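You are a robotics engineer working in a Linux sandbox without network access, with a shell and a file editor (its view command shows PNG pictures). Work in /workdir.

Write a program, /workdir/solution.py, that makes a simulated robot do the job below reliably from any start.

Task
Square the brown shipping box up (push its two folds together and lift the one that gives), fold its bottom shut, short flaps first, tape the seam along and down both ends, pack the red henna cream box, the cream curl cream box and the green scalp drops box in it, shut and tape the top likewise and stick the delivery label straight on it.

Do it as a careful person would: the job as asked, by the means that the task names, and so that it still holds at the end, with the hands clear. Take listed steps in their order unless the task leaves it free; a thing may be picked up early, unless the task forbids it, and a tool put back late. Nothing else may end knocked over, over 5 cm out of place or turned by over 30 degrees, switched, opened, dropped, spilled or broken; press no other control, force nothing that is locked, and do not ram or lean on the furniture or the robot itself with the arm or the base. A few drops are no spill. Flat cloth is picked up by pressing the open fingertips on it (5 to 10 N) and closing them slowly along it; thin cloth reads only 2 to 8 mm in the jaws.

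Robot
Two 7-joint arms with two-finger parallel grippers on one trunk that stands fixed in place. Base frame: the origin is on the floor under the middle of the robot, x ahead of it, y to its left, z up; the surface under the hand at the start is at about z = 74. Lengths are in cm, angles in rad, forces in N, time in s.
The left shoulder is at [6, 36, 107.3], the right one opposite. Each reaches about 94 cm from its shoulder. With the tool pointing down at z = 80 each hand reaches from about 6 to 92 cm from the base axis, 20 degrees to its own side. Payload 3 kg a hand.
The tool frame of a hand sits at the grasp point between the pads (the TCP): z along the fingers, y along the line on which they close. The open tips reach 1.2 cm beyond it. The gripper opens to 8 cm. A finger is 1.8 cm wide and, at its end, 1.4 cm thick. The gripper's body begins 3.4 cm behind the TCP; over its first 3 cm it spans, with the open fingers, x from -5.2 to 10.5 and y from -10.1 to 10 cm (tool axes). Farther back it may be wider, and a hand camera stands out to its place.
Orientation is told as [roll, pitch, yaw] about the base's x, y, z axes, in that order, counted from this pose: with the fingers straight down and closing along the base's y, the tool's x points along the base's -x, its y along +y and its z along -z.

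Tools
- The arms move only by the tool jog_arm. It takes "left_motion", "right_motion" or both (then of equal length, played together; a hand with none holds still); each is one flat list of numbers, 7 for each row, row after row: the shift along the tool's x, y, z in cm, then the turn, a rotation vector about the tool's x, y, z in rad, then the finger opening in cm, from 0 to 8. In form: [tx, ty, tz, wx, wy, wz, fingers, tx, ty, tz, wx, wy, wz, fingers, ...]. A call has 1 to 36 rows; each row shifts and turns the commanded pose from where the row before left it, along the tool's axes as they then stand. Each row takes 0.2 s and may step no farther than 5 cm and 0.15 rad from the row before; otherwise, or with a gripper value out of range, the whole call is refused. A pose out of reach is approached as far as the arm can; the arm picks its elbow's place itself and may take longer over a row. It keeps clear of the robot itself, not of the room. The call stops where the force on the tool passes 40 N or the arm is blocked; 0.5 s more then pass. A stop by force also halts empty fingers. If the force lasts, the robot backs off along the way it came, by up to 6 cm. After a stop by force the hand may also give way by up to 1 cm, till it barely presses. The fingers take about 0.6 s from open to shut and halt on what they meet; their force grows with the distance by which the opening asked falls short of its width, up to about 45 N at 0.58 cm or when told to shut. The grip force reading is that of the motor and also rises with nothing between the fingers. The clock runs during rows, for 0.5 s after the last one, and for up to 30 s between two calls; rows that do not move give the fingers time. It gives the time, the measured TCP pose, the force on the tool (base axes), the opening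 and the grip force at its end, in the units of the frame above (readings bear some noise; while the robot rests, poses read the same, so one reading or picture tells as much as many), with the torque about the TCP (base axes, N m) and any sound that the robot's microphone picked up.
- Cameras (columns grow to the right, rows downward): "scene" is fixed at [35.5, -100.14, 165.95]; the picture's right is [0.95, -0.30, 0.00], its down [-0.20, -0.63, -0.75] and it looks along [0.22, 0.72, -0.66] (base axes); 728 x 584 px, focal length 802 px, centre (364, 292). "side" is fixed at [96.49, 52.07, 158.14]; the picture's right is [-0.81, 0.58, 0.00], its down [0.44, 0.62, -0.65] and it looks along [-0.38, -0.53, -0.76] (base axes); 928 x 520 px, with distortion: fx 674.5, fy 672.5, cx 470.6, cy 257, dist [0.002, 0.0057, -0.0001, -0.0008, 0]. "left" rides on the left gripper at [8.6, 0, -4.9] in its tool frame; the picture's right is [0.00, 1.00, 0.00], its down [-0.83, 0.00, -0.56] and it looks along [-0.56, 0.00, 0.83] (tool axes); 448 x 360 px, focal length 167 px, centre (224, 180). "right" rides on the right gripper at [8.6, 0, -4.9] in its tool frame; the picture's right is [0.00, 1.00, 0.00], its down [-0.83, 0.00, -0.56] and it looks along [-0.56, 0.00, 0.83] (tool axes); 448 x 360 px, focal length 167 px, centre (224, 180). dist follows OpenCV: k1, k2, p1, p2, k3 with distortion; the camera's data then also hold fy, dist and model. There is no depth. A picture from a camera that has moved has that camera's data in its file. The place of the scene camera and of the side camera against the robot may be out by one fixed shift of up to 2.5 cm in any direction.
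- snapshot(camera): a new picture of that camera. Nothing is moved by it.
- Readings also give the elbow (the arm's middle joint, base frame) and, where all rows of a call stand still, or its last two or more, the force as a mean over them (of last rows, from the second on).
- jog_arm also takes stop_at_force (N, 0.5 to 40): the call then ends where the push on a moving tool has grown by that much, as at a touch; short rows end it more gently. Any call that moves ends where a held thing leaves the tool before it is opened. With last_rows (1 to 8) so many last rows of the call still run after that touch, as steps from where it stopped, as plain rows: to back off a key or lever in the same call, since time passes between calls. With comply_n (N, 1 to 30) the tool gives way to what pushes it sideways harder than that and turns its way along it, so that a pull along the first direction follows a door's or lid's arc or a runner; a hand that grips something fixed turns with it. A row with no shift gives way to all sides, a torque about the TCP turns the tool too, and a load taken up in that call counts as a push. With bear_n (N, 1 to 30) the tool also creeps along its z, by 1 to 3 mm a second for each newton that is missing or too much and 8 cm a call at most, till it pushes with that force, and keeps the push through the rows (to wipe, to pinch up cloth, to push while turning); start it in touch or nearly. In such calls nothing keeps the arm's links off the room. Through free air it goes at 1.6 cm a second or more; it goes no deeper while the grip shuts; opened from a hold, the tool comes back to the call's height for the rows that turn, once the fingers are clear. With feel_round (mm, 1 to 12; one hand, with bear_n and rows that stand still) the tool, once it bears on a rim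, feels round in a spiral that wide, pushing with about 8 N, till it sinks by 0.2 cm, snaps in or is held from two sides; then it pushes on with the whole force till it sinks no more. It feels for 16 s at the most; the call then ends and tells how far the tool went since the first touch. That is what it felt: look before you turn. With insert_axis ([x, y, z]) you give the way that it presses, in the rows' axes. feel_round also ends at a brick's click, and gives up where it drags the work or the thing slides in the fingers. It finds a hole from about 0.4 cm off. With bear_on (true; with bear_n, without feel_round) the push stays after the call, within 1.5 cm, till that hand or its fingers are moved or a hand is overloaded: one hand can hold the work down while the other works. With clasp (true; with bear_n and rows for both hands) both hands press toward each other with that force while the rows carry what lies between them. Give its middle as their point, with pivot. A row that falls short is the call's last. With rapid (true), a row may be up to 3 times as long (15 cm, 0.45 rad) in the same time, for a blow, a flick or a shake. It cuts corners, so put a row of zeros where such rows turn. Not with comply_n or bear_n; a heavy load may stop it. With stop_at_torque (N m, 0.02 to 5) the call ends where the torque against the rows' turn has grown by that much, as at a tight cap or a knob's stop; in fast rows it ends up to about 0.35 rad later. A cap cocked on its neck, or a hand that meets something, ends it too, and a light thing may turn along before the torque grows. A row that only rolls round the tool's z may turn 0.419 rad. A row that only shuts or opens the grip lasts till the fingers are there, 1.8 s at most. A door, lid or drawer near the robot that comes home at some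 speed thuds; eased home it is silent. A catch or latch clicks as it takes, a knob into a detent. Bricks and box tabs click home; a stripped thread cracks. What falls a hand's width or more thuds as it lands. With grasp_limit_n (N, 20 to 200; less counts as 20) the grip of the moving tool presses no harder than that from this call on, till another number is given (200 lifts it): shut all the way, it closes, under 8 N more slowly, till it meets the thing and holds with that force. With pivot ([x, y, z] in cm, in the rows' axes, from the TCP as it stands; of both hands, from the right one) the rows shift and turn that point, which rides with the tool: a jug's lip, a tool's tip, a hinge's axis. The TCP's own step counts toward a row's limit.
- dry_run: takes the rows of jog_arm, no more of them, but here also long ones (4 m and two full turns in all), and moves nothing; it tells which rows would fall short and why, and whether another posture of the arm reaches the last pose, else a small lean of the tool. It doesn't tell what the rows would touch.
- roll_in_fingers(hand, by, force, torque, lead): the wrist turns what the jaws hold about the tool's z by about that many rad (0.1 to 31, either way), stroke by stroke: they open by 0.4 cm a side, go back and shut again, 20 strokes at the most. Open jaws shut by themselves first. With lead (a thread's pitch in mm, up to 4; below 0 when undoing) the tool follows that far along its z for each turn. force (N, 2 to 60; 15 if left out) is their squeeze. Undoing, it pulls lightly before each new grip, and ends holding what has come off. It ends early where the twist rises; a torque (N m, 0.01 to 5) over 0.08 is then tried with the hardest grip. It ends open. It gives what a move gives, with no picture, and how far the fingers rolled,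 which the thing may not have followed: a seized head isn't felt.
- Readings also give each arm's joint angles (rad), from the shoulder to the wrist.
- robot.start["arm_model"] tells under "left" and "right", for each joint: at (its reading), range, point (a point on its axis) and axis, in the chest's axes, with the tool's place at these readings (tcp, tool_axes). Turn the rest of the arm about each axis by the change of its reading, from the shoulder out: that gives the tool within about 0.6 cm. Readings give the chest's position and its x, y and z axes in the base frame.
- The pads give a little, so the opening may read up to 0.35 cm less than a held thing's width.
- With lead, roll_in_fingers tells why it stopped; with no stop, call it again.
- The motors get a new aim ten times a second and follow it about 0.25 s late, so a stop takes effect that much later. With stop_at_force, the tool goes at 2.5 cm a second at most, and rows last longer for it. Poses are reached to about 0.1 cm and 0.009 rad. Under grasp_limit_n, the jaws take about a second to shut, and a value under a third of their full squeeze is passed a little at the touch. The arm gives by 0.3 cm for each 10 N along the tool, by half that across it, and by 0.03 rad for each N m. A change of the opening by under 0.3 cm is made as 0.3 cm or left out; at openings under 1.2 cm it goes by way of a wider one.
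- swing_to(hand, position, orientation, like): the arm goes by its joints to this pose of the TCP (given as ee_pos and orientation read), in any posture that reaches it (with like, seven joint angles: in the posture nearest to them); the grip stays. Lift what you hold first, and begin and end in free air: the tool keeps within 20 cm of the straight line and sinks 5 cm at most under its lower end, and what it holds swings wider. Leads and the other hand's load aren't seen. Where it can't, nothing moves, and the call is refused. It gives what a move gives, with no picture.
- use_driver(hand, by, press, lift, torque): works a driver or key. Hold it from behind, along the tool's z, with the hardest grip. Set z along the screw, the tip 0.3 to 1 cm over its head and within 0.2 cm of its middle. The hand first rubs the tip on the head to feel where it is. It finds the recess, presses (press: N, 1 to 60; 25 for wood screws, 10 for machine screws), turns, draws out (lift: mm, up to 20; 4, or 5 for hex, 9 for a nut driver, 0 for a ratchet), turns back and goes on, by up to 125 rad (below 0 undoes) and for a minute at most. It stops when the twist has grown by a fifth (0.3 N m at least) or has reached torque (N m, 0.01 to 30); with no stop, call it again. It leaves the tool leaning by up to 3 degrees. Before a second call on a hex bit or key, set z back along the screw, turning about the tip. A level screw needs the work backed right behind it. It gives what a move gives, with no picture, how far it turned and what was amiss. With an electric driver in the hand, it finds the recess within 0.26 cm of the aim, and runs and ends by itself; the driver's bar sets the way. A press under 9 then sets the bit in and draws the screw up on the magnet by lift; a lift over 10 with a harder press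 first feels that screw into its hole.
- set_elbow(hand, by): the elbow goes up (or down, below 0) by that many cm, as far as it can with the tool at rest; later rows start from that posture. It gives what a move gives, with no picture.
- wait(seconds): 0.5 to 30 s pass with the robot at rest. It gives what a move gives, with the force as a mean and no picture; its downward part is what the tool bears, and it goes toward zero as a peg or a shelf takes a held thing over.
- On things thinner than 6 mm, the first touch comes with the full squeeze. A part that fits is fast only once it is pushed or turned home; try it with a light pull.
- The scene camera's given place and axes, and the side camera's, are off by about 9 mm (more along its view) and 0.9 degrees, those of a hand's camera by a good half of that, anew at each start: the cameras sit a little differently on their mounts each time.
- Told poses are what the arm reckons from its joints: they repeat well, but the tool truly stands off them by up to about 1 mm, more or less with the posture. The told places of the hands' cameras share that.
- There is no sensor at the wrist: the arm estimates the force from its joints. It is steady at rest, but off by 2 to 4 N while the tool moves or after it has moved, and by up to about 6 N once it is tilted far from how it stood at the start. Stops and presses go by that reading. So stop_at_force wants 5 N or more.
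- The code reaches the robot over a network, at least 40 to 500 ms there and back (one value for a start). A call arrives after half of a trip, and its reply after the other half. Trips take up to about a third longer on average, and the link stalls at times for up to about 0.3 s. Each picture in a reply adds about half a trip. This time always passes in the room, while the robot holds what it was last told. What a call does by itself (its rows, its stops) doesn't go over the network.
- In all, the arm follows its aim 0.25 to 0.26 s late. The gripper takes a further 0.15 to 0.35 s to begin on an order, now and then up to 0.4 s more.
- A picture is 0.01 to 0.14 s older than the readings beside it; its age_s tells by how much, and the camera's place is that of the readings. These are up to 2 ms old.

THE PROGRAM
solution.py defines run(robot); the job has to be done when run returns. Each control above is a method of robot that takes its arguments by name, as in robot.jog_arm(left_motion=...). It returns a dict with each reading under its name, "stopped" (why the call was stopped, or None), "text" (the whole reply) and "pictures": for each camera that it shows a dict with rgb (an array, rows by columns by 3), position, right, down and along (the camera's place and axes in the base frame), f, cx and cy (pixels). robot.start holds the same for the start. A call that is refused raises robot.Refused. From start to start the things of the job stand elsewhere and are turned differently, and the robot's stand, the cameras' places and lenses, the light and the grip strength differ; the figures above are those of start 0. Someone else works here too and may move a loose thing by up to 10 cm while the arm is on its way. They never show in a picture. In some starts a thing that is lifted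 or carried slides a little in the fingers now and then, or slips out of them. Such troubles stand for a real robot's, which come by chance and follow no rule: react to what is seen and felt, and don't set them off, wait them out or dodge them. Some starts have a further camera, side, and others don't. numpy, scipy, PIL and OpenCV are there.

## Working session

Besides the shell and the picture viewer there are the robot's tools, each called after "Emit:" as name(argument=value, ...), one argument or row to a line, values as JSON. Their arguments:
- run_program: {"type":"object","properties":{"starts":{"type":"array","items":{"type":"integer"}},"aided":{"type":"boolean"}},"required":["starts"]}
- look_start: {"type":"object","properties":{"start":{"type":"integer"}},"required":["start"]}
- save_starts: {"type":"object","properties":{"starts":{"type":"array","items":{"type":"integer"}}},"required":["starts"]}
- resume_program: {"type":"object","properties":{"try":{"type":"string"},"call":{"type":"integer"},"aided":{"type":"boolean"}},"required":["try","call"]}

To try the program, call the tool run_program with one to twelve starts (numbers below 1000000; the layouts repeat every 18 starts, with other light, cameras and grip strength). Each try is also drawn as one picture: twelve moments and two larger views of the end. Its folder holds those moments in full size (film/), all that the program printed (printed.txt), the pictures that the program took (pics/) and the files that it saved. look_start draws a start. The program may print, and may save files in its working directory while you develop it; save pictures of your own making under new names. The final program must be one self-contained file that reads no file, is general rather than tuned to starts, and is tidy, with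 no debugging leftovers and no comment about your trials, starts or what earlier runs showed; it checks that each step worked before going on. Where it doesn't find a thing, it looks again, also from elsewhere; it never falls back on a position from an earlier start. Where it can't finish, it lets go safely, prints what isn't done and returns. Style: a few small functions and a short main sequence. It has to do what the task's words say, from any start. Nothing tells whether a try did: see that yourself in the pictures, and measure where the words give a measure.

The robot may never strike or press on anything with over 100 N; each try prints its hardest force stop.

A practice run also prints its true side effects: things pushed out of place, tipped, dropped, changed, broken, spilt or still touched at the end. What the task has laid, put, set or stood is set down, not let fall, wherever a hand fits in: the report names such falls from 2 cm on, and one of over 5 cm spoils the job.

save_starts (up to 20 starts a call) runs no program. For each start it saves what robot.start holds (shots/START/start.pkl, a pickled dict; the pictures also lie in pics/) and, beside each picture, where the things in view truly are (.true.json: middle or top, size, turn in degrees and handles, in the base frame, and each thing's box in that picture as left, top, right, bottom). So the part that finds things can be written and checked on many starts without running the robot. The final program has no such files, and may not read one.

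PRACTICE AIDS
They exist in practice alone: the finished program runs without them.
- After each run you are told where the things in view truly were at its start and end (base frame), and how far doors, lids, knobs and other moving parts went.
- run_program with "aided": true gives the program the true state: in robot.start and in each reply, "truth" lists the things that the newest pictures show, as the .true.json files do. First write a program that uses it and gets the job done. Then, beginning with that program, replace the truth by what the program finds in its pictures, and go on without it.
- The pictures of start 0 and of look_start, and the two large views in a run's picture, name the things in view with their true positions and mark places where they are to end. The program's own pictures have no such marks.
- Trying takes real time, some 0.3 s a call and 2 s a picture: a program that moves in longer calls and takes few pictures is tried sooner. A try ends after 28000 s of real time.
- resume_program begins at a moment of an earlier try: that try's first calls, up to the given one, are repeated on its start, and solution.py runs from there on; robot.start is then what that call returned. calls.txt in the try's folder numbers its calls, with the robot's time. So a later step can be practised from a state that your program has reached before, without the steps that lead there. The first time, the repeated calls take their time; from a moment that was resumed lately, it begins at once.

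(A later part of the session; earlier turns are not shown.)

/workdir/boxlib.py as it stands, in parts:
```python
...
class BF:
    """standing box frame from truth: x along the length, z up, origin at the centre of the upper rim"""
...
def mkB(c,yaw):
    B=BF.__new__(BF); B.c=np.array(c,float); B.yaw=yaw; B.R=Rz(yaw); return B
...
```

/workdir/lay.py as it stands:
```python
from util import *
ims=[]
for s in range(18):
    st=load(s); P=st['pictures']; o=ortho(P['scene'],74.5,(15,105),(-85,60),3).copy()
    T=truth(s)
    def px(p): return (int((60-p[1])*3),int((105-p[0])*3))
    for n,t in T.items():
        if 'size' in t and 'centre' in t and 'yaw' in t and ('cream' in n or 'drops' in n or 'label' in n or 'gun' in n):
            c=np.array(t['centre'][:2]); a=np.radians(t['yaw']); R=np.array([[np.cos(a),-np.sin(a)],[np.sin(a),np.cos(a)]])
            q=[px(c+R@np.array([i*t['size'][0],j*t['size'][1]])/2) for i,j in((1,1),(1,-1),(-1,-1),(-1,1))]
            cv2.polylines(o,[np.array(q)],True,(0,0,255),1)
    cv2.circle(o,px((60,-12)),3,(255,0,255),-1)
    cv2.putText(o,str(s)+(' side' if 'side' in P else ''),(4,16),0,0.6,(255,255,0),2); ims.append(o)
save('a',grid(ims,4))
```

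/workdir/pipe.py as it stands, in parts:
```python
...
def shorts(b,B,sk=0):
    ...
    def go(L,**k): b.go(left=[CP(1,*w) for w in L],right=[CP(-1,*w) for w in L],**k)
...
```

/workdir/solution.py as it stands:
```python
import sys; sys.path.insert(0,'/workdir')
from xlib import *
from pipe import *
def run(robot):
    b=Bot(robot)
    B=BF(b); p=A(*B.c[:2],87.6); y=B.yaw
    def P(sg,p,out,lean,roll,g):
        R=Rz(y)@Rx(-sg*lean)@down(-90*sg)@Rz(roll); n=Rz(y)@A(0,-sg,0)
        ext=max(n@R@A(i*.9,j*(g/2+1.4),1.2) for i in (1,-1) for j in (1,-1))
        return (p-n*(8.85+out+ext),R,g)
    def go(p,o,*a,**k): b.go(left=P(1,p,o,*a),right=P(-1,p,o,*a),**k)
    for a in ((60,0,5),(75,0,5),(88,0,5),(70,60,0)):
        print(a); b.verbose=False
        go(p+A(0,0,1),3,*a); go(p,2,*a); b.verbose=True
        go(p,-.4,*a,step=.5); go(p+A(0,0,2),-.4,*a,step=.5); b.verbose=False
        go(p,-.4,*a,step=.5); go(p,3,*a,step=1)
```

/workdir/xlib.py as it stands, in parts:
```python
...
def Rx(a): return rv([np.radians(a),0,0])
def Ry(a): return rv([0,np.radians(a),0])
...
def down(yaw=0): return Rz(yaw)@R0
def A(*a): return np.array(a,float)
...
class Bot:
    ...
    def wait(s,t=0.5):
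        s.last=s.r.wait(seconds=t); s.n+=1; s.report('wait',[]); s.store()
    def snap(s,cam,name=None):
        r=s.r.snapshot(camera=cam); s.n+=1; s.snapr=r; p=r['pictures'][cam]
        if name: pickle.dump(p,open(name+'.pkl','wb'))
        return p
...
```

```bash
cd /workdir; cat xlib.py; echo ------; cat boxlib.py; echo -----; cat pipe.py
```

```text
import numpy as np, cv2, time, pickle, os
from PIL import Image
from scipy.spatial.transform import Rotation as Rot
R0=np.diag([-1.,1,-1])
def rv(v): return Rot.from_rotvec(v).as_matrix()
def Rx(a): return rv([np.radians(a),0,0])
def Ry(a): return rv([0,np.radians(a),0])
def Rz(a): return rv([0,0,np.radians(a)])
def ori(o): return Rot.from_euler('xyz',o).as_matrix()@R0
def eul(R): return Rot.from_matrix(R@R0).as_euler('xyz')
def down(yaw=0): return Rz(yaw)@R0
def A(*a): return np.array(a,float)
def fm(v,n=1): return ','.join(('%.*f'%(n,x)).replace('-0.0','0').replace('0.0','0') if abs(x)<0.05 else '%.*f'%(n,x) for x in v)
class Bot:
    def __init__(s,robot):
        s.r=robot; s.last=robot.start; s.n=0
        s.cmd={h:s.pose(h) for h in ('left','right')}
        s.gap={h:float(np.clip(s.last[h+'_finger_gap'],0,8)) for h in ('left','right')}
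        for h in s.gap:
            if s.last[h+'_grip_force']>8: s.gap[h]=0.
        s.mem={}; s.verbose=True
        f=s.find()
        if f and s.last['t']>0: s.cmd,s.gap,s.mem,s.n=pickle.load(open(f,'rb')); print('resumed state at call',s.n)
        elif s.last['t']>0: print('NO STATE')
    def key(s):
        L=s.last; os.makedirs('/workdir/st',exist_ok=True)
        return '/workdir/st/%.1f_%s.pkl'%(L['t'],'_'.join('%.1f'%v for v in list(L['left_ee_pos'])+list(L['right_ee_pos'])))
    def find(s):
        v=lambda f:np.array([float(x) for x in os.path.basename(f)[:-4].split('_')])
        k=v(s.key()); c=['/workdir/st/'+f for f in os.listdir('/workdir/st') if np.abs(v(f)-k)[1:].max()<0.25 and abs(v(f)[0]-k[0])<0.7]
        return min(c,key=lambda f:(round(abs(v(f)[0]-k[0])/0.25),-os.path.getmtime(f))) if c else None
    def store(s): pickle.dump((s.cmd,s.gap,s.mem,s.n),open(s.key(),'wb'))
    def pose(s,h): return np.array(s.last[h+'_ee_pos']),ori(s.last[h+'_orientation'])
    def sync(s,h): s.cmd[h]=s.pose(h)
    def plan(s,h,wps,step,turn,ns=None):
        p,R=s.cmd[h]; g=s.gap[h]; out=[]
        for w in wps:
            q=p if w[0] is None else np.array(w[0],float); Q=R if len(w)<2 or w[1] is None else w[1]; g=g if len(w)<3 or w[2] is None else w[2]
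            out.append((p,R,q,Q,g,max(1,int(np.ceil(max(np.linalg.norm(q-p)/step,Rot.from_matrix(R.T@Q).magnitude()/turn)-1e-6)))))
            p,R=q,Q
        return out
    def go(s,left=None,right=None,step=3.,turn=0.12,tag='',**kw):
        W={h:(w if isinstance(w,list) else [w]) for h,w in (('left',left),('right',right)) if w is not None}
        P={h:s.plan(h,w,step,turn) for h,w in W.items()}
        m=max(len(p) for p in P.values()); poses={h:[] for h in P}
        for i in range(m):
            n=max(p[i][5] for p in P.values() if i<len(p))
            for h,pl in P.items():
                if i<len(pl):
                    p,R,q,Q,g,_=pl[i]; w=Rot.from_matrix(R.T@Q).as_rotvec()
                    poses[h]+=[(p+(q-p)*k/n,R@rv(w*k/n),g) for k in range(1,n+1)]
                else: poses[h]+=[poses[h][-1]]*n
        N=len(next(iter(poses.values())))
        for a in range(0,N,36):
            args={}
            for h in poses:
                p,R=s.cmd[h]; rows=[]
                for q,Q,g in poses[h][a:a+36]:
                    rows+=[*(R.T@(q-p)),*Rot.from_matrix(R.T@Q).as_rotvec(),g]; p,R=q,Q
                args[h+'_motion']=[float(x) for x in rows]; s.cmd[h]=(p,R); s.gap[h]=g
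            s.last=s.r.jog_arm(**args,**kw); s.n+=1
            s.report(tag,poses)
            if s.last['stopped'] or 'bear_n' in kw or 'comply_n' in kw or 'out of reach' in s.last['text']:
                for h in (('left','right') if s.last['stopped'] else poses): s.sync(h)
            s.store()
            if s.last['stopped'] and 'passed its limit' in s.last['stopped']: raise SystemExit('force stop')
            if s.last['stopped']: break
        return s.last
    def report(s,tag,hs):
        L=s.last; t=f"#{s.n} {tag}"
        for h in hs:
            p,R=s.pose(h); c,C=s.cmd[h]
            t+=f" |{h[0]} {fm(p)} e {fm(p-c)} a{np.degrees(Rot.from_matrix(C.T@R).magnitude()):.0f} F {fm(L[h+'_force'],0)} g{L[h+'_finger_gap']:.1f}"+(f" T {fm(L[h+'_ft_torque'],2)}" if getattr(s,'tq',0) else '')
        extra=[l for l in L['text'].split('\n') if not l.startswith(('t:','left_','right_','chest','left joints','right joints','stops so far'))]
        if s.verbose or extra or L['stopped']: print(t, ' '.join(extra).replace('the force on the tool','F').split('; the commanded')[0][:200], s.brief())
    def swing(s,h,p,R,like=None):
        kw={} if like is None else dict(like=[float(x) for x in like])
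        s.last=s.r.swing_to(hand=h,position=[float(x) for x in p],orientation=[float(x) for x in eul(R)],**kw); s.n+=1
        s.cmd[h]=(np.array(p,float),R); s.report('swing',[h]); print('   q',s.last[h+'_joint angles']); s.sync(h); s.store()
    def wait(s,t=0.5):
        s.last=s.r.wait(seconds=t); s.n+=1; s.report('wait',[]); s.store()
    def snap(s,cam,name=None):
        r=s.r.snapshot(camera=cam); s.n+=1; s.snapr=r; p=r['pictures'][cam]
        if name: pickle.dump(p,open(name+'.pkl','wb'))
        return p
    def things(s,r=None):
        return {t['name'].replace('brown shipping box','box'):t for t in (r or s.last).get('truth',[])}

    def state(s,r=None):
        T=s.things(r); o=[]
        for n,t in T.items():
            if 'now' in t: o.append(''.join(w[0] for w in n.split()[1:])+'=%.0f'%t['now'])
        if 'box' in T: t=T['box']; o.append(f"box{t['centre']} y{t['yaw']} t{t['tilt']}")
        elif 'box inside' in T: o.append(f"in{T['box inside']['top']}")
        print('     ',' '.join(sorted(o)))
    def brief(s,r=None):
        T=s.things(r); o={}
        for n,t in T.items():
            if 'now' in t:
                k=''.join(w[0] for w in n.split()[1:])
                if k=='bw': o['W']=180-t['now']
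                elif k[1]=='w': o['W']=t['now']
                elif abs(t['now'])>1.5: o[k[:2]]=t['now']
        t=' '.join(('%s=%.1f' if kv[0]=='W' else '%s=%.0f')%kv for kv in sorted(o.items()))
        if 'box' in T: b=T['box']; t+=f" B {fm(b['centre'])} y{b['yaw']:.0f} t{b['tilt']}"
        return '|| '+t
    def rel(s,h,*d): return (s.cmd[h][0]+np.array(d,float),)
------
from kin import *
class BF:
    """standing box frame from truth: x along the length, z up, origin at the centre of the upper rim"""
    def __init__(s,b,yaw0=0):
        T=dict(b.things())
        for cam in ('side','scene',None):
            if 'box' in T and ('box back wall' in T or 'box inside' in T): break
            b.snap(cam); T.update(b.things(b.snapr))
        s.T=T; t=T['box']; y=t['yaw']; f=A(*t['centre'])
        s.yaw=(y-yaw0+90)%180-90+yaw0; s.R=Rz(s.yaw)
        if 'box back wall' in T: s.c=(f+A(*T['box back wall']['centre']))/2+A(0,0,5.05)
        else: n=Rz(y)@A(0,1,0); n*=np.sign((A(*T['box inside']['top'])-f)@n); s.c=f+n*8.65+A(0,0,5.05)
    def __call__(s,x,y,z,R=None,g=None): return (s.c+s.R@A(x,y,z),None if R is None else s.R@R,g)
def shorts(b,B,sk=0):
    lean=8
    def P(sg,d,h,v):
        R=Ry(sg*lean)@down(90); tip=A(sg*(12.2-d)+sk*v,v,h)
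        return B(*(tip+R@A(0,-sg*5.4,-1.2)),R,8)
    b.go(left=[P(-1,-3,16,2.6),P(-1,-2,7,2.6)],right=[P(1,-3,16,2.6),P(1,-2,7,2.6)])
    for d,h in ((0.3,7),(3,5.8),(4.8,4),(5.7,2),(5.9,0),(5.5,-1.8),(5.0,-3.2)):
        b.go(left=P(-1,d,h,2.6),right=P(1,d,h,2.6),step=1)
    b.wait(1)
    b.go(left=[P(-1,5,3,2.6),P(-1,2,13,2.6)],right=[P(1,5,3,2.6),P(1,2,13,2.6)])
def LP(B,sg,x,d,h,lean=35,g=8):
    """inner finger's leading corner d inward of the crease of the long flap at side sg, h over the rim"""
    R=Rx(-sg*lean)@down(0 if sg>0 else 180); tip=A(x,sg*(8.7-d),h)
    n=R[:,1]*np.sign(R[1,1])*-sg
    return B(*(tip-n*(g/2+1.4)-R[:,2]*1.2),R,g)
def longs(b,B):
    b.go(left=[B(-8,4,14,down(0),8),B(0,4.2,14,down(-90),8),B(0,4.2,5)],right=[B(16,-10,16,down(120)),LP(B,-1,6,-4,14),LP(B,-1,6,-2.5,7)])
    b.go(left=B(0,4.2,0.9),step=1)
    for d,h in ((0.3,7),(3,6.5),(5,5.5),(6.3,4.3),(7,3)):
        b.go(right=LP(B,-1,6,d,h),step=1)
    b.snap('right')
    b.go(left=[B(0,4.4,13),B(-6,14,16,down(0)),LP(B,1,-6.5,-4,14,g=3),LP(B,1,-6.5,-2.5,7,g=3)])
    for d,h in ((7,1.5),(6.5,0.3)):
        b.go(right=LP(B,-1,6.5,d,h,25),step=1)
    for d,h,l in ((0.3,7,35),(2.5,6.3,30),(4.5,5,20),(6,2.5,10),(7,0.3,0)):
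        b.go(left=LP(B,1,-6.5,d,h,l,3),step=1)
    b.snap('side')
    b.go(left=B(-6.5,0,1.4,down(0),3),step=1)
    b.go(right=[LP(B,-1,6.5,5,3,25),B(12,-20,14,down(150))]); b.wait(1)
    b.snap('side'); b.wait(.5)
ROLLER=A(-19.5,-3.4,0)
def G(B,x,z,lean,y=0):
    R=Ry(-lean)@frame((0,1,0),(0,0,1))
    return B(*(A(x,y,z)-R@ROLLER),R)
def getgun(b,c=(82.2,-55.4),yaw=16):
    H=A(*c,76.9)+Rz(yaw)@A(-9.36,-1.67,0); p=H+Rz(yaw)@A(4,0,0); b.mem['gun']=(p,yaw)
    b.go(right=[(p+A(-5,5,28),down(yaw),6),(p+A(0,0,8),),(p,)],step=4); b.go(right=(None,None,0)); b.wait()
    b.go(right=[(p+A(0,0,10),),(A(66,-48,118),down(10))])
def mkB(c,yaw):
    B=BF.__new__(BF); B.c=np.array(c,float); B.yaw=yaw; B.R=Rz(yaw); return B
def track(h,q,poses,show=True):
    a=ARM[h]; ms=[]; q=np.array(q,float); p0,R0_=a.fk(q)[:2]
    for w in poses:
        p,R=w[0],w[1]; v=Rot.from_matrix(R0_.T@R).as_rotvec(); n=int(max(np.linalg.norm(p-p0)/4,np.linalg.norm(v)/.2))+1
        for k in range(1,n+1): q,e=a.ik(p0+(p-p0)*k/n,R0_@rv(v*k/n),q,14,pref=q+0.15*((a.rng.mean(1)-q)*(np.minimum(q-a.rng[:,0],a.rng[:,1]-q)<0.5)))
        p0,R0_=p,R; ms.append(a.margin(q) if e<0.3 else -e)
        if show: P=a.fk(q)[2]; print(fm(p),'q',fm(q,2),'m %.2f e %.1f'%(a.margin(q),e),'elb',fm(P[3],0),'wr',fm(P[5],0))
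    return ms,q
-----
from boxlib import *
import boxlib
def stand(b,c,YAW):
    p=A(*c,0)+Rz(YAW)@A(2.1,8.5,0)
    b.go(left=[(A(p[0]+4,p[1],106),down(-25)),(p+A(0,0,104),down(YAW))],right=(A(50,-45,110),down(0)),turn=.15)
    b.go(left=[(p+A(0,0,99.3),),(None,None,3),(None,None,3),(None,None,3)],step=1)
    b.go(left=[(p+A(0,0,112),None,3)])
def shorts(b,B,sk=0):
    lean=5
    def P(sg,d,h,sh=0):
        v=2.6*sg; R=Ry(sg*lean)@down(90*sg)
        tip=A(sg*(12.2-d)+sk*v*min(1,max(0,1.2-d/5)),v-sg*sh,h)
        return B(*(tip+R@A(0,-5.4,-1.2)),R,8)
    b.go(left=[P(-1,-1.5,12),P(-1,-1.5,5.3)],right=[P(1,-1.5,12),P(1,-1.5,5.3)],turn=.15,step=4)
    k=sk*4
    for d,h,sh in ((0.3,5.3,0),(2.6,4.6,0),(4.3,3.4,.1),(5.5,2.1,.3),(6.1,1.0,.5),(6.3,0.3,.7),(6.4,-0.4,.7),(6,-1.8,.4),(5.0,-3.2,0)):
        b.go(left=P(-1,d,h,sh*k),right=P(1,d,h,sh*k),step=1)
    b.wait(1)
    b.go(left=[P(-1,5,3),P(-1,3,12)],right=[P(1,5,3),P(1,3,12)])
def FP(B,d,h,lean=35):
    R=Rx(lean)@down(90)
    return B(*(A(4,d-8.7,h)-R@A(-0.9,0,1.2)),R,8)
def longs(b,B):
    def T(d,h): return B(-9,8.7-d-2,h+1.2,Ry(-8)@down(0),4)
    b.go(right=[B(12,-18,15,down(90)),FP(B,-7,12),FP(B,-2.5,7)],left=[B(-8,4.2,13,down(-90),8),B(0,4.2,13),B(0,4.2,5)],turn=.15,step=4)
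    b.go(left=B(0,4.2,0.9),step=1)
    for d,h in ((0.3,7),(3,6.5),(5,5.5),(6.3,4.3)):
        b.go(right=FP(B,d,h),step=1)
    b.go(left=[B(0,4.4,13),B(-6,14,15,down(-30)),T(-2.5,13),T(-2.5,7)],turn=.15,step=4)
    for d,h,l in ((6.7,3,35),(6.7,1.5,35),(6.3,0.3,35)):
        b.go(right=FP(B,d,h,l),step=1)
    for d,h in ((0.3,7),(2.5,6.4),(4.5,5.2),(6,3.4),(6.7,1.5),(6.7,-0.1)):
        b.go(left=T(d,h),step=1)
    b.go(right=[FP(B,5,3),B(4,-22,14,down(30))])
def tape(b,B):
    b.go(right=[G(B,12,6,8,-14),G(B,15.5,3,8),G(B,15.5,-4.5,8)],turn=.15,step=4)
    b.go(right=G(B,12.5,-4.5,5),step=0.7)
    b.go(right=[G(B,12.5,-2,5)],step=1)
    for x,z,l in ((12.5,0.4,5),(12.4,1.2,5),(12.0,1.4,5),(11,1.3,5),(8,1.25,5),(2.5,1.25,0)):
        b.go(right=G(B,x,z,l),step=1)
    RL=Rx(-30)@down(-90)
    b.go(left=[B(-9,0,5),B(-9,12,8,Rx(-15)@down(-45),8),B(-2,10,5,RL),B(-1,7.2,2.5,RL)],turn=.15)
    b.go(left=B(-1,7.2,1.0),step=0.5)
    for x,z,l in ((-6,1.25,5),(-11.8,1.25,5),(-12.4,1.1,25),(-12.8,0.7,42),(-12.9,0,57),(-12.7,-1.5,60),(-12.7,-4.5,60)):
        b.go(right=G(B,x,z,l),step=1)
    b.snap('scene')
    for x,z,l in ((-14,-4.5,57),(-16,-4.5,50),(-18,-4.5,43),(-19,-3,35),(-19,3,20)):
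        b.go(right=G(B,x,z,l),step=1)


def CP(sg,p,yaw,phi,out,lean=47):
    R=Rz(yaw)@Ry(phi)@Rx(-sg*lean)@down(-90*sg)
    return (p+Rz(yaw)@A(0,sg*(8.85+out),0)-R@A(-0.9,0,1.2),R,5)
def clasp(b,W,press=-.35):
    """W: (point, yaw, phi) of the clasp"""
    def go(L,**k): b.go(left=[CP(1,*w) for w in L],right=[CP(-1,*w) for w in L],**k)
    p,y,f=W[0]; up=A(0,0,6)
    go([(p+2*up,y,min(f,30),9),(p+up/2,y,f,3.5),(p,y,f,2)],turn=.15,step=4)
    go([(p,y,f,press)],step=.5)
    for w in W[1:]: go([(*w,press)],step=2,turn=.1)
    p,y,f=W[-1]
    go([(p,y,f,2.5),(p+up,y,max(f,0),5),(p+2*up,y,10,9)])
def turn(b,B,c,yaw):
    z=B.c[2]-3; p0=A(*B.c[:2],z); p1=A(*c,z); up=A(0,0,1)
    clasp(b,[(p0,B.yaw,15),(p0+up,B.yaw,15),(p1+up,yaw,15),(p1,yaw,15)])
def roll(b,p0,y0,K,c,y1,f0=65):
    W=[(p0,y0,f0)]
    for a,e in ((0,2),(22,2),(45,2),(68,2),(90,1.5),(90,0)):
        t=a/90; W.append((A(*(p0[:2]*(1-t)+A(*c)*t),74+e-min((Ry(-a)@A(x,0,z))[2] for x,z in K)),y0+(y1-y0)*t,f0-a))
    clasp(b,W)
def flip(b,B,c):
    roll(b,A(*B.c[:2],87.6),B.yaw,[(x,z) for x in (-12.4,12.4) for z in (5.4,-13.6)],(53,-14),0)
    roll(b,A(55.5,-14,86.4),0,[(x,z) for z in (-12.4,12.4) for x in (-7.9,11.1)],c,-20)
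```

```bash
cd /workdir; cat kin.py; echo ------; cat dry.py; echo -----; cat t.py; echo ----; cat mk.sh; cat util.py; echo ----; cat crop.py; cat show.py
```

```text
from xlib import *
from util import load
M=load(0)['arm_model']
class Arm:
    def __init__(s,h):
        m=M[h]; s.h=h; s.q0=np.array(m['at']); s.rng=np.array(m['range']); s.P=np.array(m['point'])+A(0,0,107.3); s.W=np.array(m['axis']); s.W/=np.linalg.norm(s.W,axis=1)[:,None]
        s.p0=np.array(m['tcp'])+A(0,0,107.3); s.R0=Rot.from_matrix(np.array(m['tool_axes']).T).as_matrix()
    def fk(s,q):
        R=np.eye(3); t=np.zeros(3); P=[];W=[]
        for i in range(7):
            P.append(R@s.P[i]+t); W.append(R@s.W[i])
            w=W[-1]; a=q[i]-s.q0[i]; K=np.array([[0,-w[2],w[1]],[w[2],0,-w[0]],[-w[1],w[0],0]]); Q=np.eye(3)+np.sin(a)*K+(1-np.cos(a))*K@K
            R=Q@R; t=Q@(t-P[-1])+P[-1]
        return R@s.p0+t,R@s.R0,np.array(P),np.array(W)
    def ik(s,p,R,q,it=80,pref=None):
        q=np.array(q,float)
        for k in range(it):
            x,X,P,W=s.fk(q); e=np.r_[(p-x)/50,Rot.from_matrix(R@X.T).as_rotvec()]
            J=np.vstack([np.cross(W,x-P).T/50,W.T]); Jp=J.T@np.linalg.inv(J@J.T+1e-3*np.eye(6))
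            dq=Jp@e
            if pref is not None and k<it-10: dq+=(np.eye(7)-Jp@J)@(0.2*(pref-q))
            elif np.linalg.norm(e)<1e-4: break
            q=np.clip(q+dq*min(1,0.4/max(np.abs(dq).max(),1e-9)),s.rng[:,0],s.rng[:,1])
        x,X,P,W=s.fk(q); return q,np.linalg.norm(p-x)+50*Rot.from_matrix(R@X.T).magnitude()
    def margin(s,q): return np.minimum(q-s.rng[:,0],s.rng[:,1]-q).min()
    def solutions(s,p,R,n=30,seed=0):
        g=np.random.default_rng(seed); out=[]
        for i in range(n):
            q=np.array([0,0.3,0,2,0,0.9,-0.8])+g.uniform(-1,1,7)*A(1,.6,1,.6,2.5,1,2.5); q=np.clip(q,s.rng[:,0],s.rng[:,1])
            q,e=s.ik(p,R,q,60,pref=A(0,0.3,0,1.8,0,1.2,-0.8))
            if e<0.1 and not any(np.abs(q-o).max()<0.5 for o in out): out.append(q)
        return sorted(out,key=lambda q:-s.margin(q))
ARM={h:Arm(h) for h in ('left','right')}
def frame(z,x):
    z=np.array(z,float); z/=np.linalg.norm(z); x=np.array(x,float); x=x-z*(x@z); x/=np.linalg.norm(x); return np.column_stack([x,np.cross(z,x),z])
def show(h,p,R,n=20):
    a=ARM[h]; S=a.solutions(np.array(p,float),R,n)
    print(h,fm(p),'z',fm(R[:,2]),'x',fm(R[:,0]))
    for q in S[:3]:
        P=a.fk(q)[2]; print('    q',fm(q,2),'m %.2f'%a.margin(q),'elbow',fm(P[3],0),'wrist',fm(P[5],0))
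------
from boxlib import *
class Dry:
    """kinematic stand-in for Bot: tracks the waypoints with local IK and reports joint margins"""
    def __init__(s,ql=None,qr=None):
        s.q={'left':np.array(ql if ql is not None else ARM['left'].q0),'right':np.array(qr if qr is not None else ARM['right'].q0)}
        s.cmd={h:ARM[h].fk(s.q[h])[:2] for h in s.q}; s.mem={}; s.n=0; s.worst={}
    def go(s,left=None,right=None,**kw):
        s.n+=1
        for h,w in (('left',left),('right',right)):
            if w is None: continue
            for x in (w if isinstance(w,list) else [w]):
                p=s.cmd[h][0] if x[0] is None else np.array(x[0],float); R=s.cmd[h][1] if len(x)<2 or x[1] is None else x[1]
                ms,s.q[h]=track(h,s.q[h],[(p,R)],False); s.cmd[h]=(p,R)
                if ms[0]<s.worst.get(h,(9,))[0]: s.worst[h]=(round(float(ms[0]),2),s.n,fm(p,0),fm(s.q[h],1))
        pts={}
        for h in s.q:
            p,R,P,W=ARM[h].fk(s.q[h]); K=[P[1],P[3],P[5],p-R[:,2]*21,p-R[:,2]*12]
            pts[h]=np.vstack([np.linspace(K[i],K[i+1],8) for i in range(4)])
        d=np.linalg.norm(pts['left'][:,None]-pts['right'][None],axis=2).min()
        if d<s.worst.get('d',(99,))[0]: s.worst['d']=(round(float(d),1),s.n)
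    def rep(s,t): print(t,s.worst); s.worst={}
    def wait(s,*a): pass
    def snap(s,*a): pass
    def rel(s,h,*d): return (s.cmd[h][0]+np.array(d,float),)
-----
from pipe import *; from dry import Dry
def w(b):
    r=' '.join('%s%5.2f@%d'%(h[0],max(-9,b.worst[h][0]),b.worst[h][1]) for h in ('left','right'))+' d%.0f'%b.worst['d'][0]; b.worst={}; return r
for c in ((55,-12),(52,-16),(57,-15),(52,-10)):
  for rim in (92.65,84.4):
    o=[]
    b=Dry(); B=mkB((*c,rim),-25); shorts(b,B); o.append(w(b)); c2=(c[0],c[1]-3); turn(b,B,c2,30); o.append(w(b)); B=mkB((*c2,rim),30); longs(b,B); o.append(w(b))
    b.q['right']=ARM['right'].q0.copy(); b.go(right=(A(66,-48,110),down(10))); tape(b,B); o.append(w(b))
    b=Dry(); flip(b,B,c); o.append(w(b)); print(c,' | '.join(o))
----
#!/bin/bash
cd /workdir; (echo "import sys; sys.path.insert(0,'/workdir')"; echo "from xlib import *"; cat "$@") > solution.py
import pickle, json, glob, numpy as np, cv2
from PIL import Image
def load(s):
    return pickle.load(open(f'/workdir/shots/{s}/start.pkl','rb'))
def truth(s):
    T={}
    for f in glob.glob(f'/workdir/shots/{s}/pics/*.true.json'):
        for t in json.load(open(f))['things']: T[t['name']]=t
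    return T
def save(name,img,scale=1):
    img=np.asarray(img)
    if scale!=1: img=cv2.resize(img,None,fx=scale,fy=scale,interpolation=cv2.INTER_CUBIC)
    Image.fromarray(img).save(f'/workdir/v/{name}.png')
def grid(imgs,cols,size=None):
    if size is None: size=(imgs[0].shape[1],imgs[0].shape[0])
    imgs=[cv2.resize(i,size,interpolation=cv2.INTER_AREA) if (i.shape[1],i.shape[0])!=size else i for i in imgs]
    while len(imgs)%cols: imgs.append(np.zeros_like(imgs[0]))
    return np.vstack([np.hstack(imgs[i:i+cols]) for i in range(0,len(imgs),cols)])
def proj(p,P):
    d=np.asarray(P,float)-p['position']; z=d@p['along']
    return np.stack([p['cx']+p['f']*(d@p['right'])/z, p['cy']+p.get('fy',p['f'])*(d@p['down'])/z],-1), z
def ortho(p,z=74,xr=(15,115),yr=(-90,60),res=4):
    xs=np.arange(xr[1],xr[0],-1/res); ys=np.arange(yr[1],yr[0],-1/res)
    X,Y=np.meshgrid(xs,ys,indexing='ij')
    uv,d=proj(p,np.stack([X,Y,np.full_like(X,z)],-1)); uv[d<1]=-10
    return cv2.remap(p['rgb'],uv[...,0].astype('f4'),uv[...,1].astype('f4'),cv2.INTER_LINEAR)
----
import sys,glob,os
from util import *
from show import rundir
# crop.py RUN pattern cols width cx cy cz halfsize [slice] : crops fixed-camera pictures round a 3D point
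d=rundir(sys.argv[1]); cols=int(sys.argv[3]); w=int(sys.argv[4]); c=np.array([float(x) for x in sys.argv[5:8]]); r=float(sys.argv[8])
fs=[f for p in sys.argv[2].split(',') for f in sorted(glob.glob(f'{d}/pics/*{p}.png')) if not os.path.basename(f).startswith('000')]
if len(sys.argv)>9: fs=eval('fs['+sys.argv[9]+']')
ims=[]
for f in fs:
    p={k:np.array(v) for k,v in json.load(open(f[:-3]+'json')).items()}; i=np.array(Image.open(f).convert('RGB'))
    uv,z=proj(p,c); h=r*p['f']/z; s=w/2/h
    o=cv2.warpAffine(i,np.array([[s,0,w/2-s*uv[0]],[0,s,w*.4-s*uv[1]]]),(w,int(w*.8)),flags=cv2.INTER_CUBIC)
    o=(255*(o/255.)**0.7).astype('u1'); cv2.putText(o,os.path.basename(f)[:-4],(4,16),0,0.5,(255,255,0),1); ims.append(o)
save('a',grid(ims,cols)); print(d,len(ims))
import sys,glob,os
from util import *
def rundir(k=None):
    ds=sorted(glob.glob('/workdir/runs/*'),key=lambda d:int(os.path.basename(d).split('_')[0]))
    return ds[-1] if k in (None,'-') else [d for d in ds if int(os.path.basename(d).split('_')[0])==int(k)][0]
if __name__=='__main__':
    d=rundir(sys.argv[1]); pat=sys.argv[2]; cols=int(sys.argv[3]); w=int(sys.argv[4]) if len(sys.argv)>4 else 600
    fs=[f for p in pat.split(',') for f in sorted(glob.glob(f'{d}/{p}')) if f.endswith(('png','jpg'))]
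    if len(sys.argv)>5: fs=eval('fs['+sys.argv[5]+']')
    ims=[]
    for f in fs:
        i=np.array(Image.open(f).convert('RGB')); h=int(w*0.8); s=min(w/i.shape[1],h/i.shape[0])
        i=cv2.resize(i,None,fx=s,fy=s,interpolation=cv2.INTER_CUBIC if s>1 else cv2.INTER_AREA)
        i=(255*(i/255.)**0.8).astype('u1')
        o=np.zeros((h,w,3),'u1'); o[:min(h,i.shape[0]),:min(w,i.shape[1])]=i[:h,:w]
        cv2.putText(o,os.path.basename(f)[:-4],(4,16),0,0.5,(255,255,0),1); ims.append(o)
    save('a',grid(ims,cols)); print(d,len(ims))
```

View /workdir/start0/pics/000_side.png

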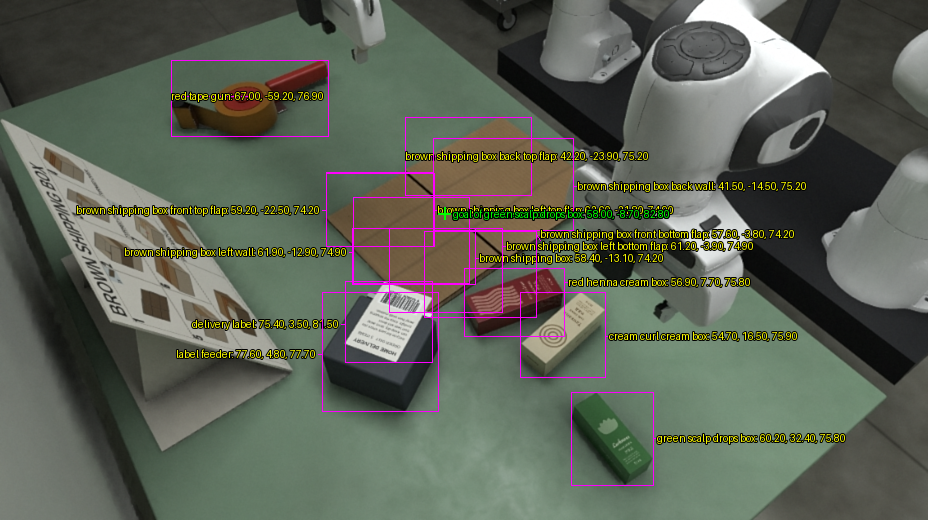

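```bash
cd /workdir; python3 lay.py; cat runs/006_start5/solution.py | tail -n +3; echo ----; cat runs/012_start5/solution.py | tail -n +3; echo ----; cat runs/013_start5/solution.py | tail -n +3
```

```text
def run(robot):
    b=Bot(robot)
    x=61.1; yl=-5.3; yc=-29.3
    L=down(-90); R=down(90)
    b.go(left=[(A(x,yl+2.5,90),L,5),(A(x,yl+2.5,75.5),)],right=[(A(x,yc-17-2.5,90),R,5),(A(x,yc-17-2.5,75.5),)])
    b.go(left=(A(x,yl-0.35,75.5),),right=(A(x,yc-17+0.35,75.5),),step=0.5)
    def F(th,pre,dz=0):
        t=np.radians(th); return (A(x,yc-17*np.cos(t)-0.85+pre,74.9+17*np.sin(t)+dz),)
    b.go(left=[(A(x,yl+0.8-p,75.5),) for p in (1.1,0.7,0.4,0.2,0.1)],right=[F(8,1.1),F(14,0.7),F(20,0.4),F(30,0.2),F(40,0.1,0.3)],step=0.7)
    def Lp(th):
        t=np.radians(th); return (A(x,yl+max(0.8,5.2-5/np.tan(t)+0.3/np.sin(t)),75.5),)
    for th in (50,60,70,80,90):
        b.go(left=Lp(th),right=F(th,0,-(th-50)/40),step=0.7)
    b.snap('scene'); b.snap('side')
    b.go(left=(b.cmd['left'][0]+A(0,3,0),),right=[F(80,0),F(70,0),F(60,0),F(50,-1),F(50,-6)],step=1)
    b.wait(3)
----
from kin import *
def run(robot):
    b=Bot(robot)
    b.go(right=b.rel('right',0,0.2,-1.7),step=0.3)
    if b.last['right_force'][2]<7: b.go(right=b.rel('right',0,0,-0.25),step=0.3)
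    b.go(left=[(A(61,5,80),),(A(58,8,95),),(A(50,10,95),down(0),0),(A(51,7.5,79.3),)],right=(None,))
    if b.things()['box']['centre'][1]>-16: return
    for x,y,yaw in ((50.5,4,0),(51,2,0),(51.5,0.3,0),(52.3,0.3,0),(52.6,0.3,8),(52.6,0.3,16)):
        b.go(left=(A(x,y,79.3),down(yaw)),step=0.7)
    b.snap('side')
    b.go(right=[b.rel('right',0,0,1),b.rel('right',0,-3,2),b.rel('right',0,-4,6)],step=0.5)
    b.go(left=(A(50,8,79.3),down(0)),step=0.7); b.wait(3)
    b.snap('side')
----
from kin import *
def run(robot):
    b=Bot(robot)
    b.go(right=(A(55,-40,108),),left=[(A(50,12,80),),(A(48,14,102),None,5)])
    T=b.things(); f=T['box back bottom flap']; print(f); yaw=T['box']['yaw']+90
    c=A(*f['centre']); d=Rz(yaw)@A(1,0,0)
    R=Rz(yaw)@frame((1,0,0),(0,1,0))
    b.swing('left',A(40,-5,104),Rz(yaw)@Ry(20)@frame((1,0,0),(0,1,0)),like=[0.76,0.56,0.32,2.14,-2.21,1.43,1.10])
    b.go(left=[(c-d*9,R,5),(c-d*2.2,R,5)])
    b.go(left=(None,None,0)); b.wait(0.5)
    b.snap('side')
    p=c-d*2.2
    b.go(left=[(p+A(0,0,6),Rz(yaw/2)@Ry(15)@frame((1,0,0),(0,1,0))),(A(47,-11,106),Ry(45)@frame((1,0,0),(0,1,0)))])
    b.snap('side')
    b.go(left=[(A(47,-11,106),Ry(90)@frame((1,0,0),(0,1,0)))])
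    b.snap('side')
    print(b.things()['box'])
    b.wait(0.5)
```

```bash
cd /workdir
python3 - <<'E'
s=open('/workdir/pipe.py').read()
a=s.index('def shorts'); z=s.index('def tape')
new='''def shorts(b,B,sk=0,gap=2.6,hold=2):
    def P(sg,d,h,sh=0,lean=5,g=8):
        v=2.6*sg; R=Ry(sg*lean)@down(90*sg)
        tip=A(sg*(12.2-d)+sk*v*min(1,max(0,1.2-d/5))*(g==8),v-sg*sh,h)
        return B(*(tip+R@A(0,-g/2-1.4,-1.2)),R,g)
    b.go(left=[P(-1,-1.5,12),P(-1,-1.5,5.3)],right=[P(1,-1.5,12),P(1,-1.5,5.3)],turn=.15,step=4)
    k=sk*4
    W=((0.3,5.3,0),(2.6,4.6,0),(4.3,3.4,.1),(5.5,2.1,.3),(6.1,1.0,.5),(6.3,0.3,.7),(6.4,-0.4,.7),(6.2,-1.8,.4),(5.8,-3.6,0))
    b.go(left=[P(-1,d,h,sh*k) for d,h,sh in W],right=[P(1,d,h,sh*k) for d,h,sh in W],step=.7)
    for g in (7,5.5,4,gap):
        d=max(gap+1.125,min(5.8,g+.3)) 
        b.go(left=P(-1,d,-3.6,0,0,g),right=P(1,d,-3.6,0,0,g),step=.7)
    b.wait(hold)
    b.go(left=[P(-1,d+.3,3,0,0,gap+.6),P(-1,3,12)],right=[P(1,d+.3,3,0,0,gap+.6),P(1,3,12)])
def FP(B,sg,d,h,lean=35,x=4):
    R=Rx(-sg*lean)@down(-90*sg)
    return B(*(A(x,sg*(8.7-d),h)-R@A(-0.9,0,1.2)),R,8)
def longs(b,B):
    def T(d,h): return B(-9,8.7-d-2,h+1.2,Ry(-8)@down(0),4)
    b.go(right=[FP(B,-1,-7,12),FP(B,-1,-2.5,7)],left=[FP(B,1,-7,12),FP(B,1,-2.5,7)],turn=.15,step=4)
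    for d,h in ((0.3,7),(3,6.3),(4.7,5),(5.5,3),(5.7,1.5),(5.7,0.3)):
        b.go(right=FP(B,-1,d,h),left=FP(B,1,d,h),step=1)
    b.snap('side'); b.wait(3)
    b.go(left=[FP(B,1,4,4),FP(B,1,0,10),T(-1,12)],turn=.15,step=4)
    for d,h in ((1,6.5),(3,6),(4.5,5),(6,3.4),(6.7,1.5),(6.7,-0.1)):
        b.go(left=T(d,h),step=1)
    b.go(right=[FP(B,-1,5,3),B(4,-22,14,down(30))])
'''
open('/workdir/pipe.py','w').write(s[:a]+new+s[z:])
E
cat runs/030_start5/solution.py | tail -n +3
cat > t.py <<'E'
from pipe import *; from dry import Dry
for rim in (92.65,84.4):
  for y2 in (-25,0,30):
    b=Dry(); B=mkB((55,-12,rim),-25); shorts(b,B); b.rep('shorts')
    B=mkB((55,-15,rim),y2); longs(b,B); b.rep('longs %d'%y2)
E
python3 t.py
```

```text
from pipe import *
def run(robot):
    b=Bot(robot)
    B=BF(b); print(B.c,B.yaw)
    shorts(b,B,0.25)
    B=BF(b); print(B.c,B.yaw)
    turn(b,B,(55,-15),30)
    B=BF(b); print(B.c,B.yaw)
    longs(b,B); b.snap('scene'); b.wait()
shorts {'left': (0.71, 1, '37,-6,99', '0.6,0,0.4,2.3,-0.1,0.7,-1.0'), 'right': (1.14, 1, '73,-18,99', '0.1,0.6,0.2,1.4,0,1.2,-0.8'), 'd': (13.4, 4)}
longs -25 {'left': (0.97, 16, '49,-6,100', '0.7,0.2,0.1,2.1,-0.1,0.8,0.4'), 'right': (0.48, 8, '51,-32,105', '-0.1,-0.3,0,2.6,0.8,0.8,-1.7'), 'd': (15.7, 20)}
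shorts {'left': (0.71, 1, '37,-6,99', '0.6,0,0.4,2.3,-0.1,0.7,-1.0'), 'right': (1.14, 1, '73,-18,99', '0.1,0.6,0.2,1.4,0,1.2,-0.8'), 'd': (13.4, 4)}
longs 0 {'left': (1.01, 21, '46,-15,94', '0.8,0.4,0.1,1.9,-0.2,0.8,1.1'), 'right': (0.81, 14, '59,-19,93', '-0.1,0.2,0.3,2.2,0.8,0.8,-2.0'), 'd': (14.6, 20)}
shorts {'left': (0.71, 1, '37,-6,99', '0.6,0,0.4,2.3,-0.1,0.7,-1.0'), 'right': (1.14, 1, '73,-18,99', '0.1,0.6,0.2,1.4,0,1.2,-0.8'), 'd': (13.4, 4)}
longs 30 {'left': (0.5, 21, '47,-20,94', '1.0,0.6,0,1.6,-0.2,1.0,1.6'), 'right': (1.09, 14, '61,-17,93', '-0.2,0.4,0.4,1.9,0.5,1.1,-2.2'), 'd': (10.3, 20)}
shorts {'left': (0.66, 1, '37,-6,90', '0.6,0.2,0.4,2.4,-0.2,0.5,-0.9'), 'right': (1.04, 1, '73,-18,90', '0.1,0.7,0.2,1.5,-0.1,1.0,-0.8'), 'd': (14.0, 4)}
longs -25 {'left': (0.87, 14, '60,-13,85', '0.3,0.9,0.4,1.5,0.4,0.8,-1.7'), 'right': (0.44, 8, '51,-32,97', '-0.2,-0.2,0.1,2.6,1.0,0.7,-2.0'), 'd': (14.7, 20)}
shorts {'left': (0.66, 1, '37,-6,90', '0.6,0.2,0.4,2.4,-0.2,0.5,-0.9'), 'right': (1.04, 1, '73,-18,90', '0.1,0.7,0.2,1.5,-0.1,1.0,-0.8'), 'd': (14.0, 4)}
longs 0 {'left': (0.93, 15, '46,-7,98', '1.0,0.2,-0.2,2.1,-0.1,0.8,0.9'), 'right': (0.79, 9, '59,-25,92', '-0.3,0.2,0.4,2.2,0.8,0.8,-2.1'), 'd': (14.7, 20)}
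shorts {'left': (0.66, 1, '37,-6,90', '0.6,0.2,0.4,2.4,-0.2,0.5,-0.9'), 'right': (1.04, 1, '73,-18,90', '0.1,0.7,0.2,1.5,-0.1,1.0,-0.8'), 'd': (14.0, 4)}
longs 30 {'left': (0.54, 14, '56,-9,85', '0.5,0.6,0.4,2.0,1.0,0,-1.3'), 'right': (1.08, 12, '61,-17,88', '-0.3,0.5,0.5,2.0,0.4,1.0,-2.2'), 'd': (11.5, 20)}
```

```bash
cd /workdir; python3 - <<'E'
s=open('/workdir/pipe.py').read()
a=s.index('def shorts'); z=s.index('def FP')
new='''def shorts(b,B,sk=0,gap=2.6,hold=2):
    def P(sg,d,h,sh=0,g=8):
        v=2.6*sg
        return B(sg*(17.6-d)+sk*v*min(1,max(0,1.2-d/5)),v-sg*sh,h+1.2,down(90*sg),g)
    b.go(left=[P(-1,-1.5,12),P(-1,-1.5,5.3)],right=[P(1,-1.5,12),P(1,-1.5,5.3)],turn=.15,step=4)
    k=sk*4
    W=[(0.3,5.3,0),(2.6,4.6,0),(4.3,3.4,.1*k),(5.5,2.1,.3*k),(6.1,1.0,.5*k),(6.3,0.3,.7*k),(6.4,-0.4,.7*k),(6.4,-1.8,.4*k),(6.4,-3.6,0)]
    b.go(left=[P(-1,*w) for w in W],right=[P(1,*w) for w in W],step=.7)
    W=[(6.4,-3.6,0,g) for g in np.linspace(7,gap,6)]
    b.go(left=[P(-1,*w) for w in W],right=[P(1,*w) for w in W])
    b.wait(hold)
    W=[(6.4,-3.6,0,6),(6.4,3,0,8),(3,12)]
    b.go(left=[P(-1,*w) for w in W],right=[P(1,*w) for w in W])
'''
open('/workdir/pipe.py','w').write(s[:a]+new+s[z:])
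E
cat > e1.py <<'E'
from pipe import *
def run(robot):
    b=Bot(robot)
    B=BF(b); print(B.c,B.yaw)
    shorts(b,B,0.25)
    B=BF(b); print(B.c,B.yaw)
    longs(b,B); b.snap('scene'); b.wait()
E
./mk.sh e1.py
```

```text
(no output)
```

Emit:
resume_program(
  try="029_start5",
  call=35,
  aided=true,
)

```text
start 5: the program crashed; ended at 99 s after 8 calls; force stops 1, the hardest at 52 N; side effects: order carton back bottom is still touched; order carton front bottom is still touched; picture: runs/033_start5/film.png
truly, at the start (base frame, cm): brown shipping box middle [61.1, -17.3, 74.2], turned -90.0 degrees; red henna cream box middle [50.0, 9.5, 75.8], turned 6.0 degrees; brown shipping box inside top [56.6, -17.3, 82.8], turned -90.0 degrees; cream curl cream box middle [69.6, 15.2, 75.9], turned 118.0 degrees; green scalp drops box middle [64.3, 30.7, 75.8], turned 115.0 degrees; delivery label middle [85.9, 1.9, 81.5], turned -88.0 degrees; brown shipping box left bottom flap middle [52.0, -13.9, 74.9], turned to 0.0 degrees (shut 90.0, open 0.0); brown shipping box front bottom flap middle [51.7, -17.4, 74.2], turned to 0.0 degrees (shut 90.0, open 0.0); brown shipping box left wall middle [61.0, -13.8, 74.9], turned to 2.0 degrees (shut 90.0, open 0.0); brown shipping box back bottom flap middle [51.8, -34.4, 75.2], turned to 0.0 degrees (shut 90.0, open 0.0); brown shipping box left top flap middle [70.0, -13.7, 74.9], turned to 0.0 degrees (shut 90.0, open 0.0); brown shipping box back wall middle [61.2, -34.3, 75.2], turned to 178.0 degrees (shut 90.0, open 0.0); brown shipping box front top flap middle [70.5, -17.2, 74.2], turned to 0.0 degrees (shut 90.0, open 0.0); brown shipping box right bottom flap middle [52.2, -37.9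, 74.5], turned to -0.0 degrees (shut 90.0, open 0.0); brown shipping box right wall middle [61.2, -37.8, 74.5], turned to 2.0 degrees (shut 90.0, open 0.0); brown shipping box back top flap middle [70.6, -34.2, 75.2], turned to 0.0 degrees (shut 90.0, open 0.0)
truly, at the end (base frame, cm): brown shipping box middle [51.7, -20.0, 87.7], turned -25.0 degrees; brown shipping box inside top [55.3, -12.1, 92.1], turned -25.0 degrees; cream curl cream box middle [69.6, 15.2, 75.9], turned 118.0 degrees; green scalp drops box middle [64.3, 30.7, 75.8], turned 115.0 degrees; delivery label middle [85.9, 1.9, 81.5], turned -88.0 degrees; brown shipping box back bottom flap middle [58.8, -4.6, 97.0], turned to 5.2 degrees (shut 90.0, open 0.0); brown shipping box front bottom flap middle [51.8, -19.7, 97.1], turned to 4.3 degrees (shut 90.0, open 0.0); brown shipping box right bottom flap middle [62.6, -15.4, 93.3], turned to 77.5 degrees (shut 90.0, open 0.0); brown shipping box back wall middle [59.0, -4.3, 87.6], turned to 90.3 degrees (shut 90.0, open 0.0); brown shipping box left bottom flap middle [47.7, -8.6, 94.4], turned to 61.2 degrees (shut 90.0, open 0.0); brown shipping box right wall middle [66.4, -17.2, 87.7], turned to 89.7 degrees (shut 90.0, open 0.0); brown shipping box back top flap middle [58.9, -4.4, 78.3], turned to 1.4 degrees (shut 90.0, open 0.0); brown shipping box front top flap middle [51.6, -20.1, 78.3], turned to -0.7 degrees (shut 90.0, open 0.0); brown shipping box left wall middle [44.2, -7.1, 87.7], turned to 89.7 degrees (shut 90.0, open 0.0); brown shipping box right top flap middle [66.4, -17.2, 78.7], turned to -0.0 degrees (shut 90.0, open 0.0); brown shipping box left top flap middle [44.2, -7.1, 78.7], turned to -0.0 degrees (shut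 90.0, open 0.0)
truly, parts that move: brown shipping box left bottom flap turns from 90 (shut) to 0 (open) degrees: 0 at the start, 0 to 103.4 on the way, 61.2 at the end; brown shipping box front bottom flap turns from 90 (shut) to 0 (open) degrees: 0 at the start, -5.4 to 4.3 on the way, 4.3 at the end; brown shipping box left wall turns from 90 (shut) to 0 (open) degrees: 2 at the start, 2 to 89.7 on the way, 89.7 at the end; brown shipping box back bottom flap turns from 90 (shut) to 0 (open) degrees: 0 at the start, -8.4 to 5.2 on the way, 5.2 at the end; brown shipping box left top flap turns from 90 (shut) to 0 (open) degrees: 0 at the start, 0 to 0 on the way, -0 at the end; brown shipping box back wall turns from 90 (shut) to 0 (open) degrees: 178 at the start, 90.3 to 178 on the way, 90.3 at the end; brown shipping box front top flap turns from 90 (shut) to 0 (open) degrees: 0 at the start, -0.7 to 1.8 on the way, -0.7 at the end; brown shipping box right bottom flap turns from 90 (shut) to 0 (open) degrees: -0 at the start, -0 to 133.6 on the way, 77.5 at the end
resumed state at call 35
[ 55.1  -12.    92.65] -25.0
#36  |l 36.1,-6.0,99.1 e 0,0,0 a0 F -2,1,1 g8.0 |r 74.0,-18.0,99.1 e 0,0,-0.1 a0 F 0,0,-0 g8.0  || W=76.2 bb=-4 fb=-5 lb=29 B 49.7,-18.8,87.6 y-25 t90
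#37  |l 43.1,-9.0,95.9 e -0.7,0.7,5.7 a0 F -3,1,3 g8.0 |r 66.8,-15.1,95.6 e 0.5,-0.7,5.3 a0 F 3,1,3 g8.0 left hand out of reach, approached as far as the arm can: row 15 (row 15: the arm would meet the other arm; short by 0.5 cm and 0.0 rad) || W=89.0 bb=-4 ft=2 lb=71 rb=68 B 50.4,-19.9,87.6 y-24 t90
#38  |l 43.8,-9.4,92.5 e -0.1,0.2,2.2 a0 F 1,-1,4 g7.0 |r 66.2,-14.3,90.2 e -0.2,0.1,-0.1 a0 F 0,-0,4 g7.0 left hand out of reach, approached as far as the arm can: row 2 (row 2: the arm would meet the other arm; short by 2.0 cm and 0.0 rad) || W=87.7 bb=-6 lb=103 rb=134 B 50.4,-19.8,87.6 y-23 t90
#39 wait  || W=87.7 bb=-6 lb=103 rb=134 B 50.4,-19.8,87.6 y-23 t90
#40  |l 40.3,-8.0,105.5 e -0.1,0,-0.3 a0 F 0,-0,0 g8.0 |r 69.8,-16.1,105.7 e 0,-0.1,-0.2 a0 F 2,0,-1 g8.0  || W=87.7 bb=-7 lb=61 rb=86 B 50.6,-20.0,87.6 y-25 t90
[ 54.5  -12.25  92.65] -25.0
#41  |l 63.4,-2.5,99.7 e -0.1,0,-0.5 a0 F -1,-2,1 g8.0 |r 52.9,-25.5,99.9 e 0.1,-0.1,-0.2 a1 F -1,0,1 g8.0  || W=87.7 bb=-7 lb=61 rb=86 B 50.6,-20.0,87.6 y-25 t90
#42  |l 62.3,-4.9,99.7 e 0,0.2,-0.4 a0 F 0,2,2 g8.0 |r 54.0,-23.0,99.9 e 0,-0.2,-0.2 a0 F -2,-1,1 g8.0  || W=88.8 bb=2 fb=3 lb=61 rb=78 B 50.9,-20.2,87.6 y-25 t90
#43  |l 62.7,-4.9,99.4 e 1.6,2.6,0 a1 F 1,2,3 g8.0 |r 54.8,-22.6,99.5 e -0.3,-2.2,0.1 a1 F -2,-3,2 g8.0 stopped in row 3 (right hand): F passed its limit at 52 N (the readings are from after the stop) || W=89.7 bb=5 fb=4 lb=61 rb=78 B 51.6,-20.0,87.7 y-25 t90
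force stop
```

```bash
cd /workdir; python3 - <<'E'
s=open('/workdir/pipe.py').read()
s=s.replace("return B(sg*(17.6-d)+sk*v*min(1,max(0,1.2-d/5)),v-sg*sh,h+1.2,down(90*sg),g)","return B(sg*(17.72-d)+sk*v*min(1,max(0,1.2-d/5)),v-sg*sh,h+.44,Ry(8*sg)@down(90*sg),g)").replace('(6.4,','(6.3,').replace('6.3,-3.6','6.3,-3.05')
open('/workdir/pipe.py','w').write(s)
E
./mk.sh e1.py
```

```text
(no output)
```

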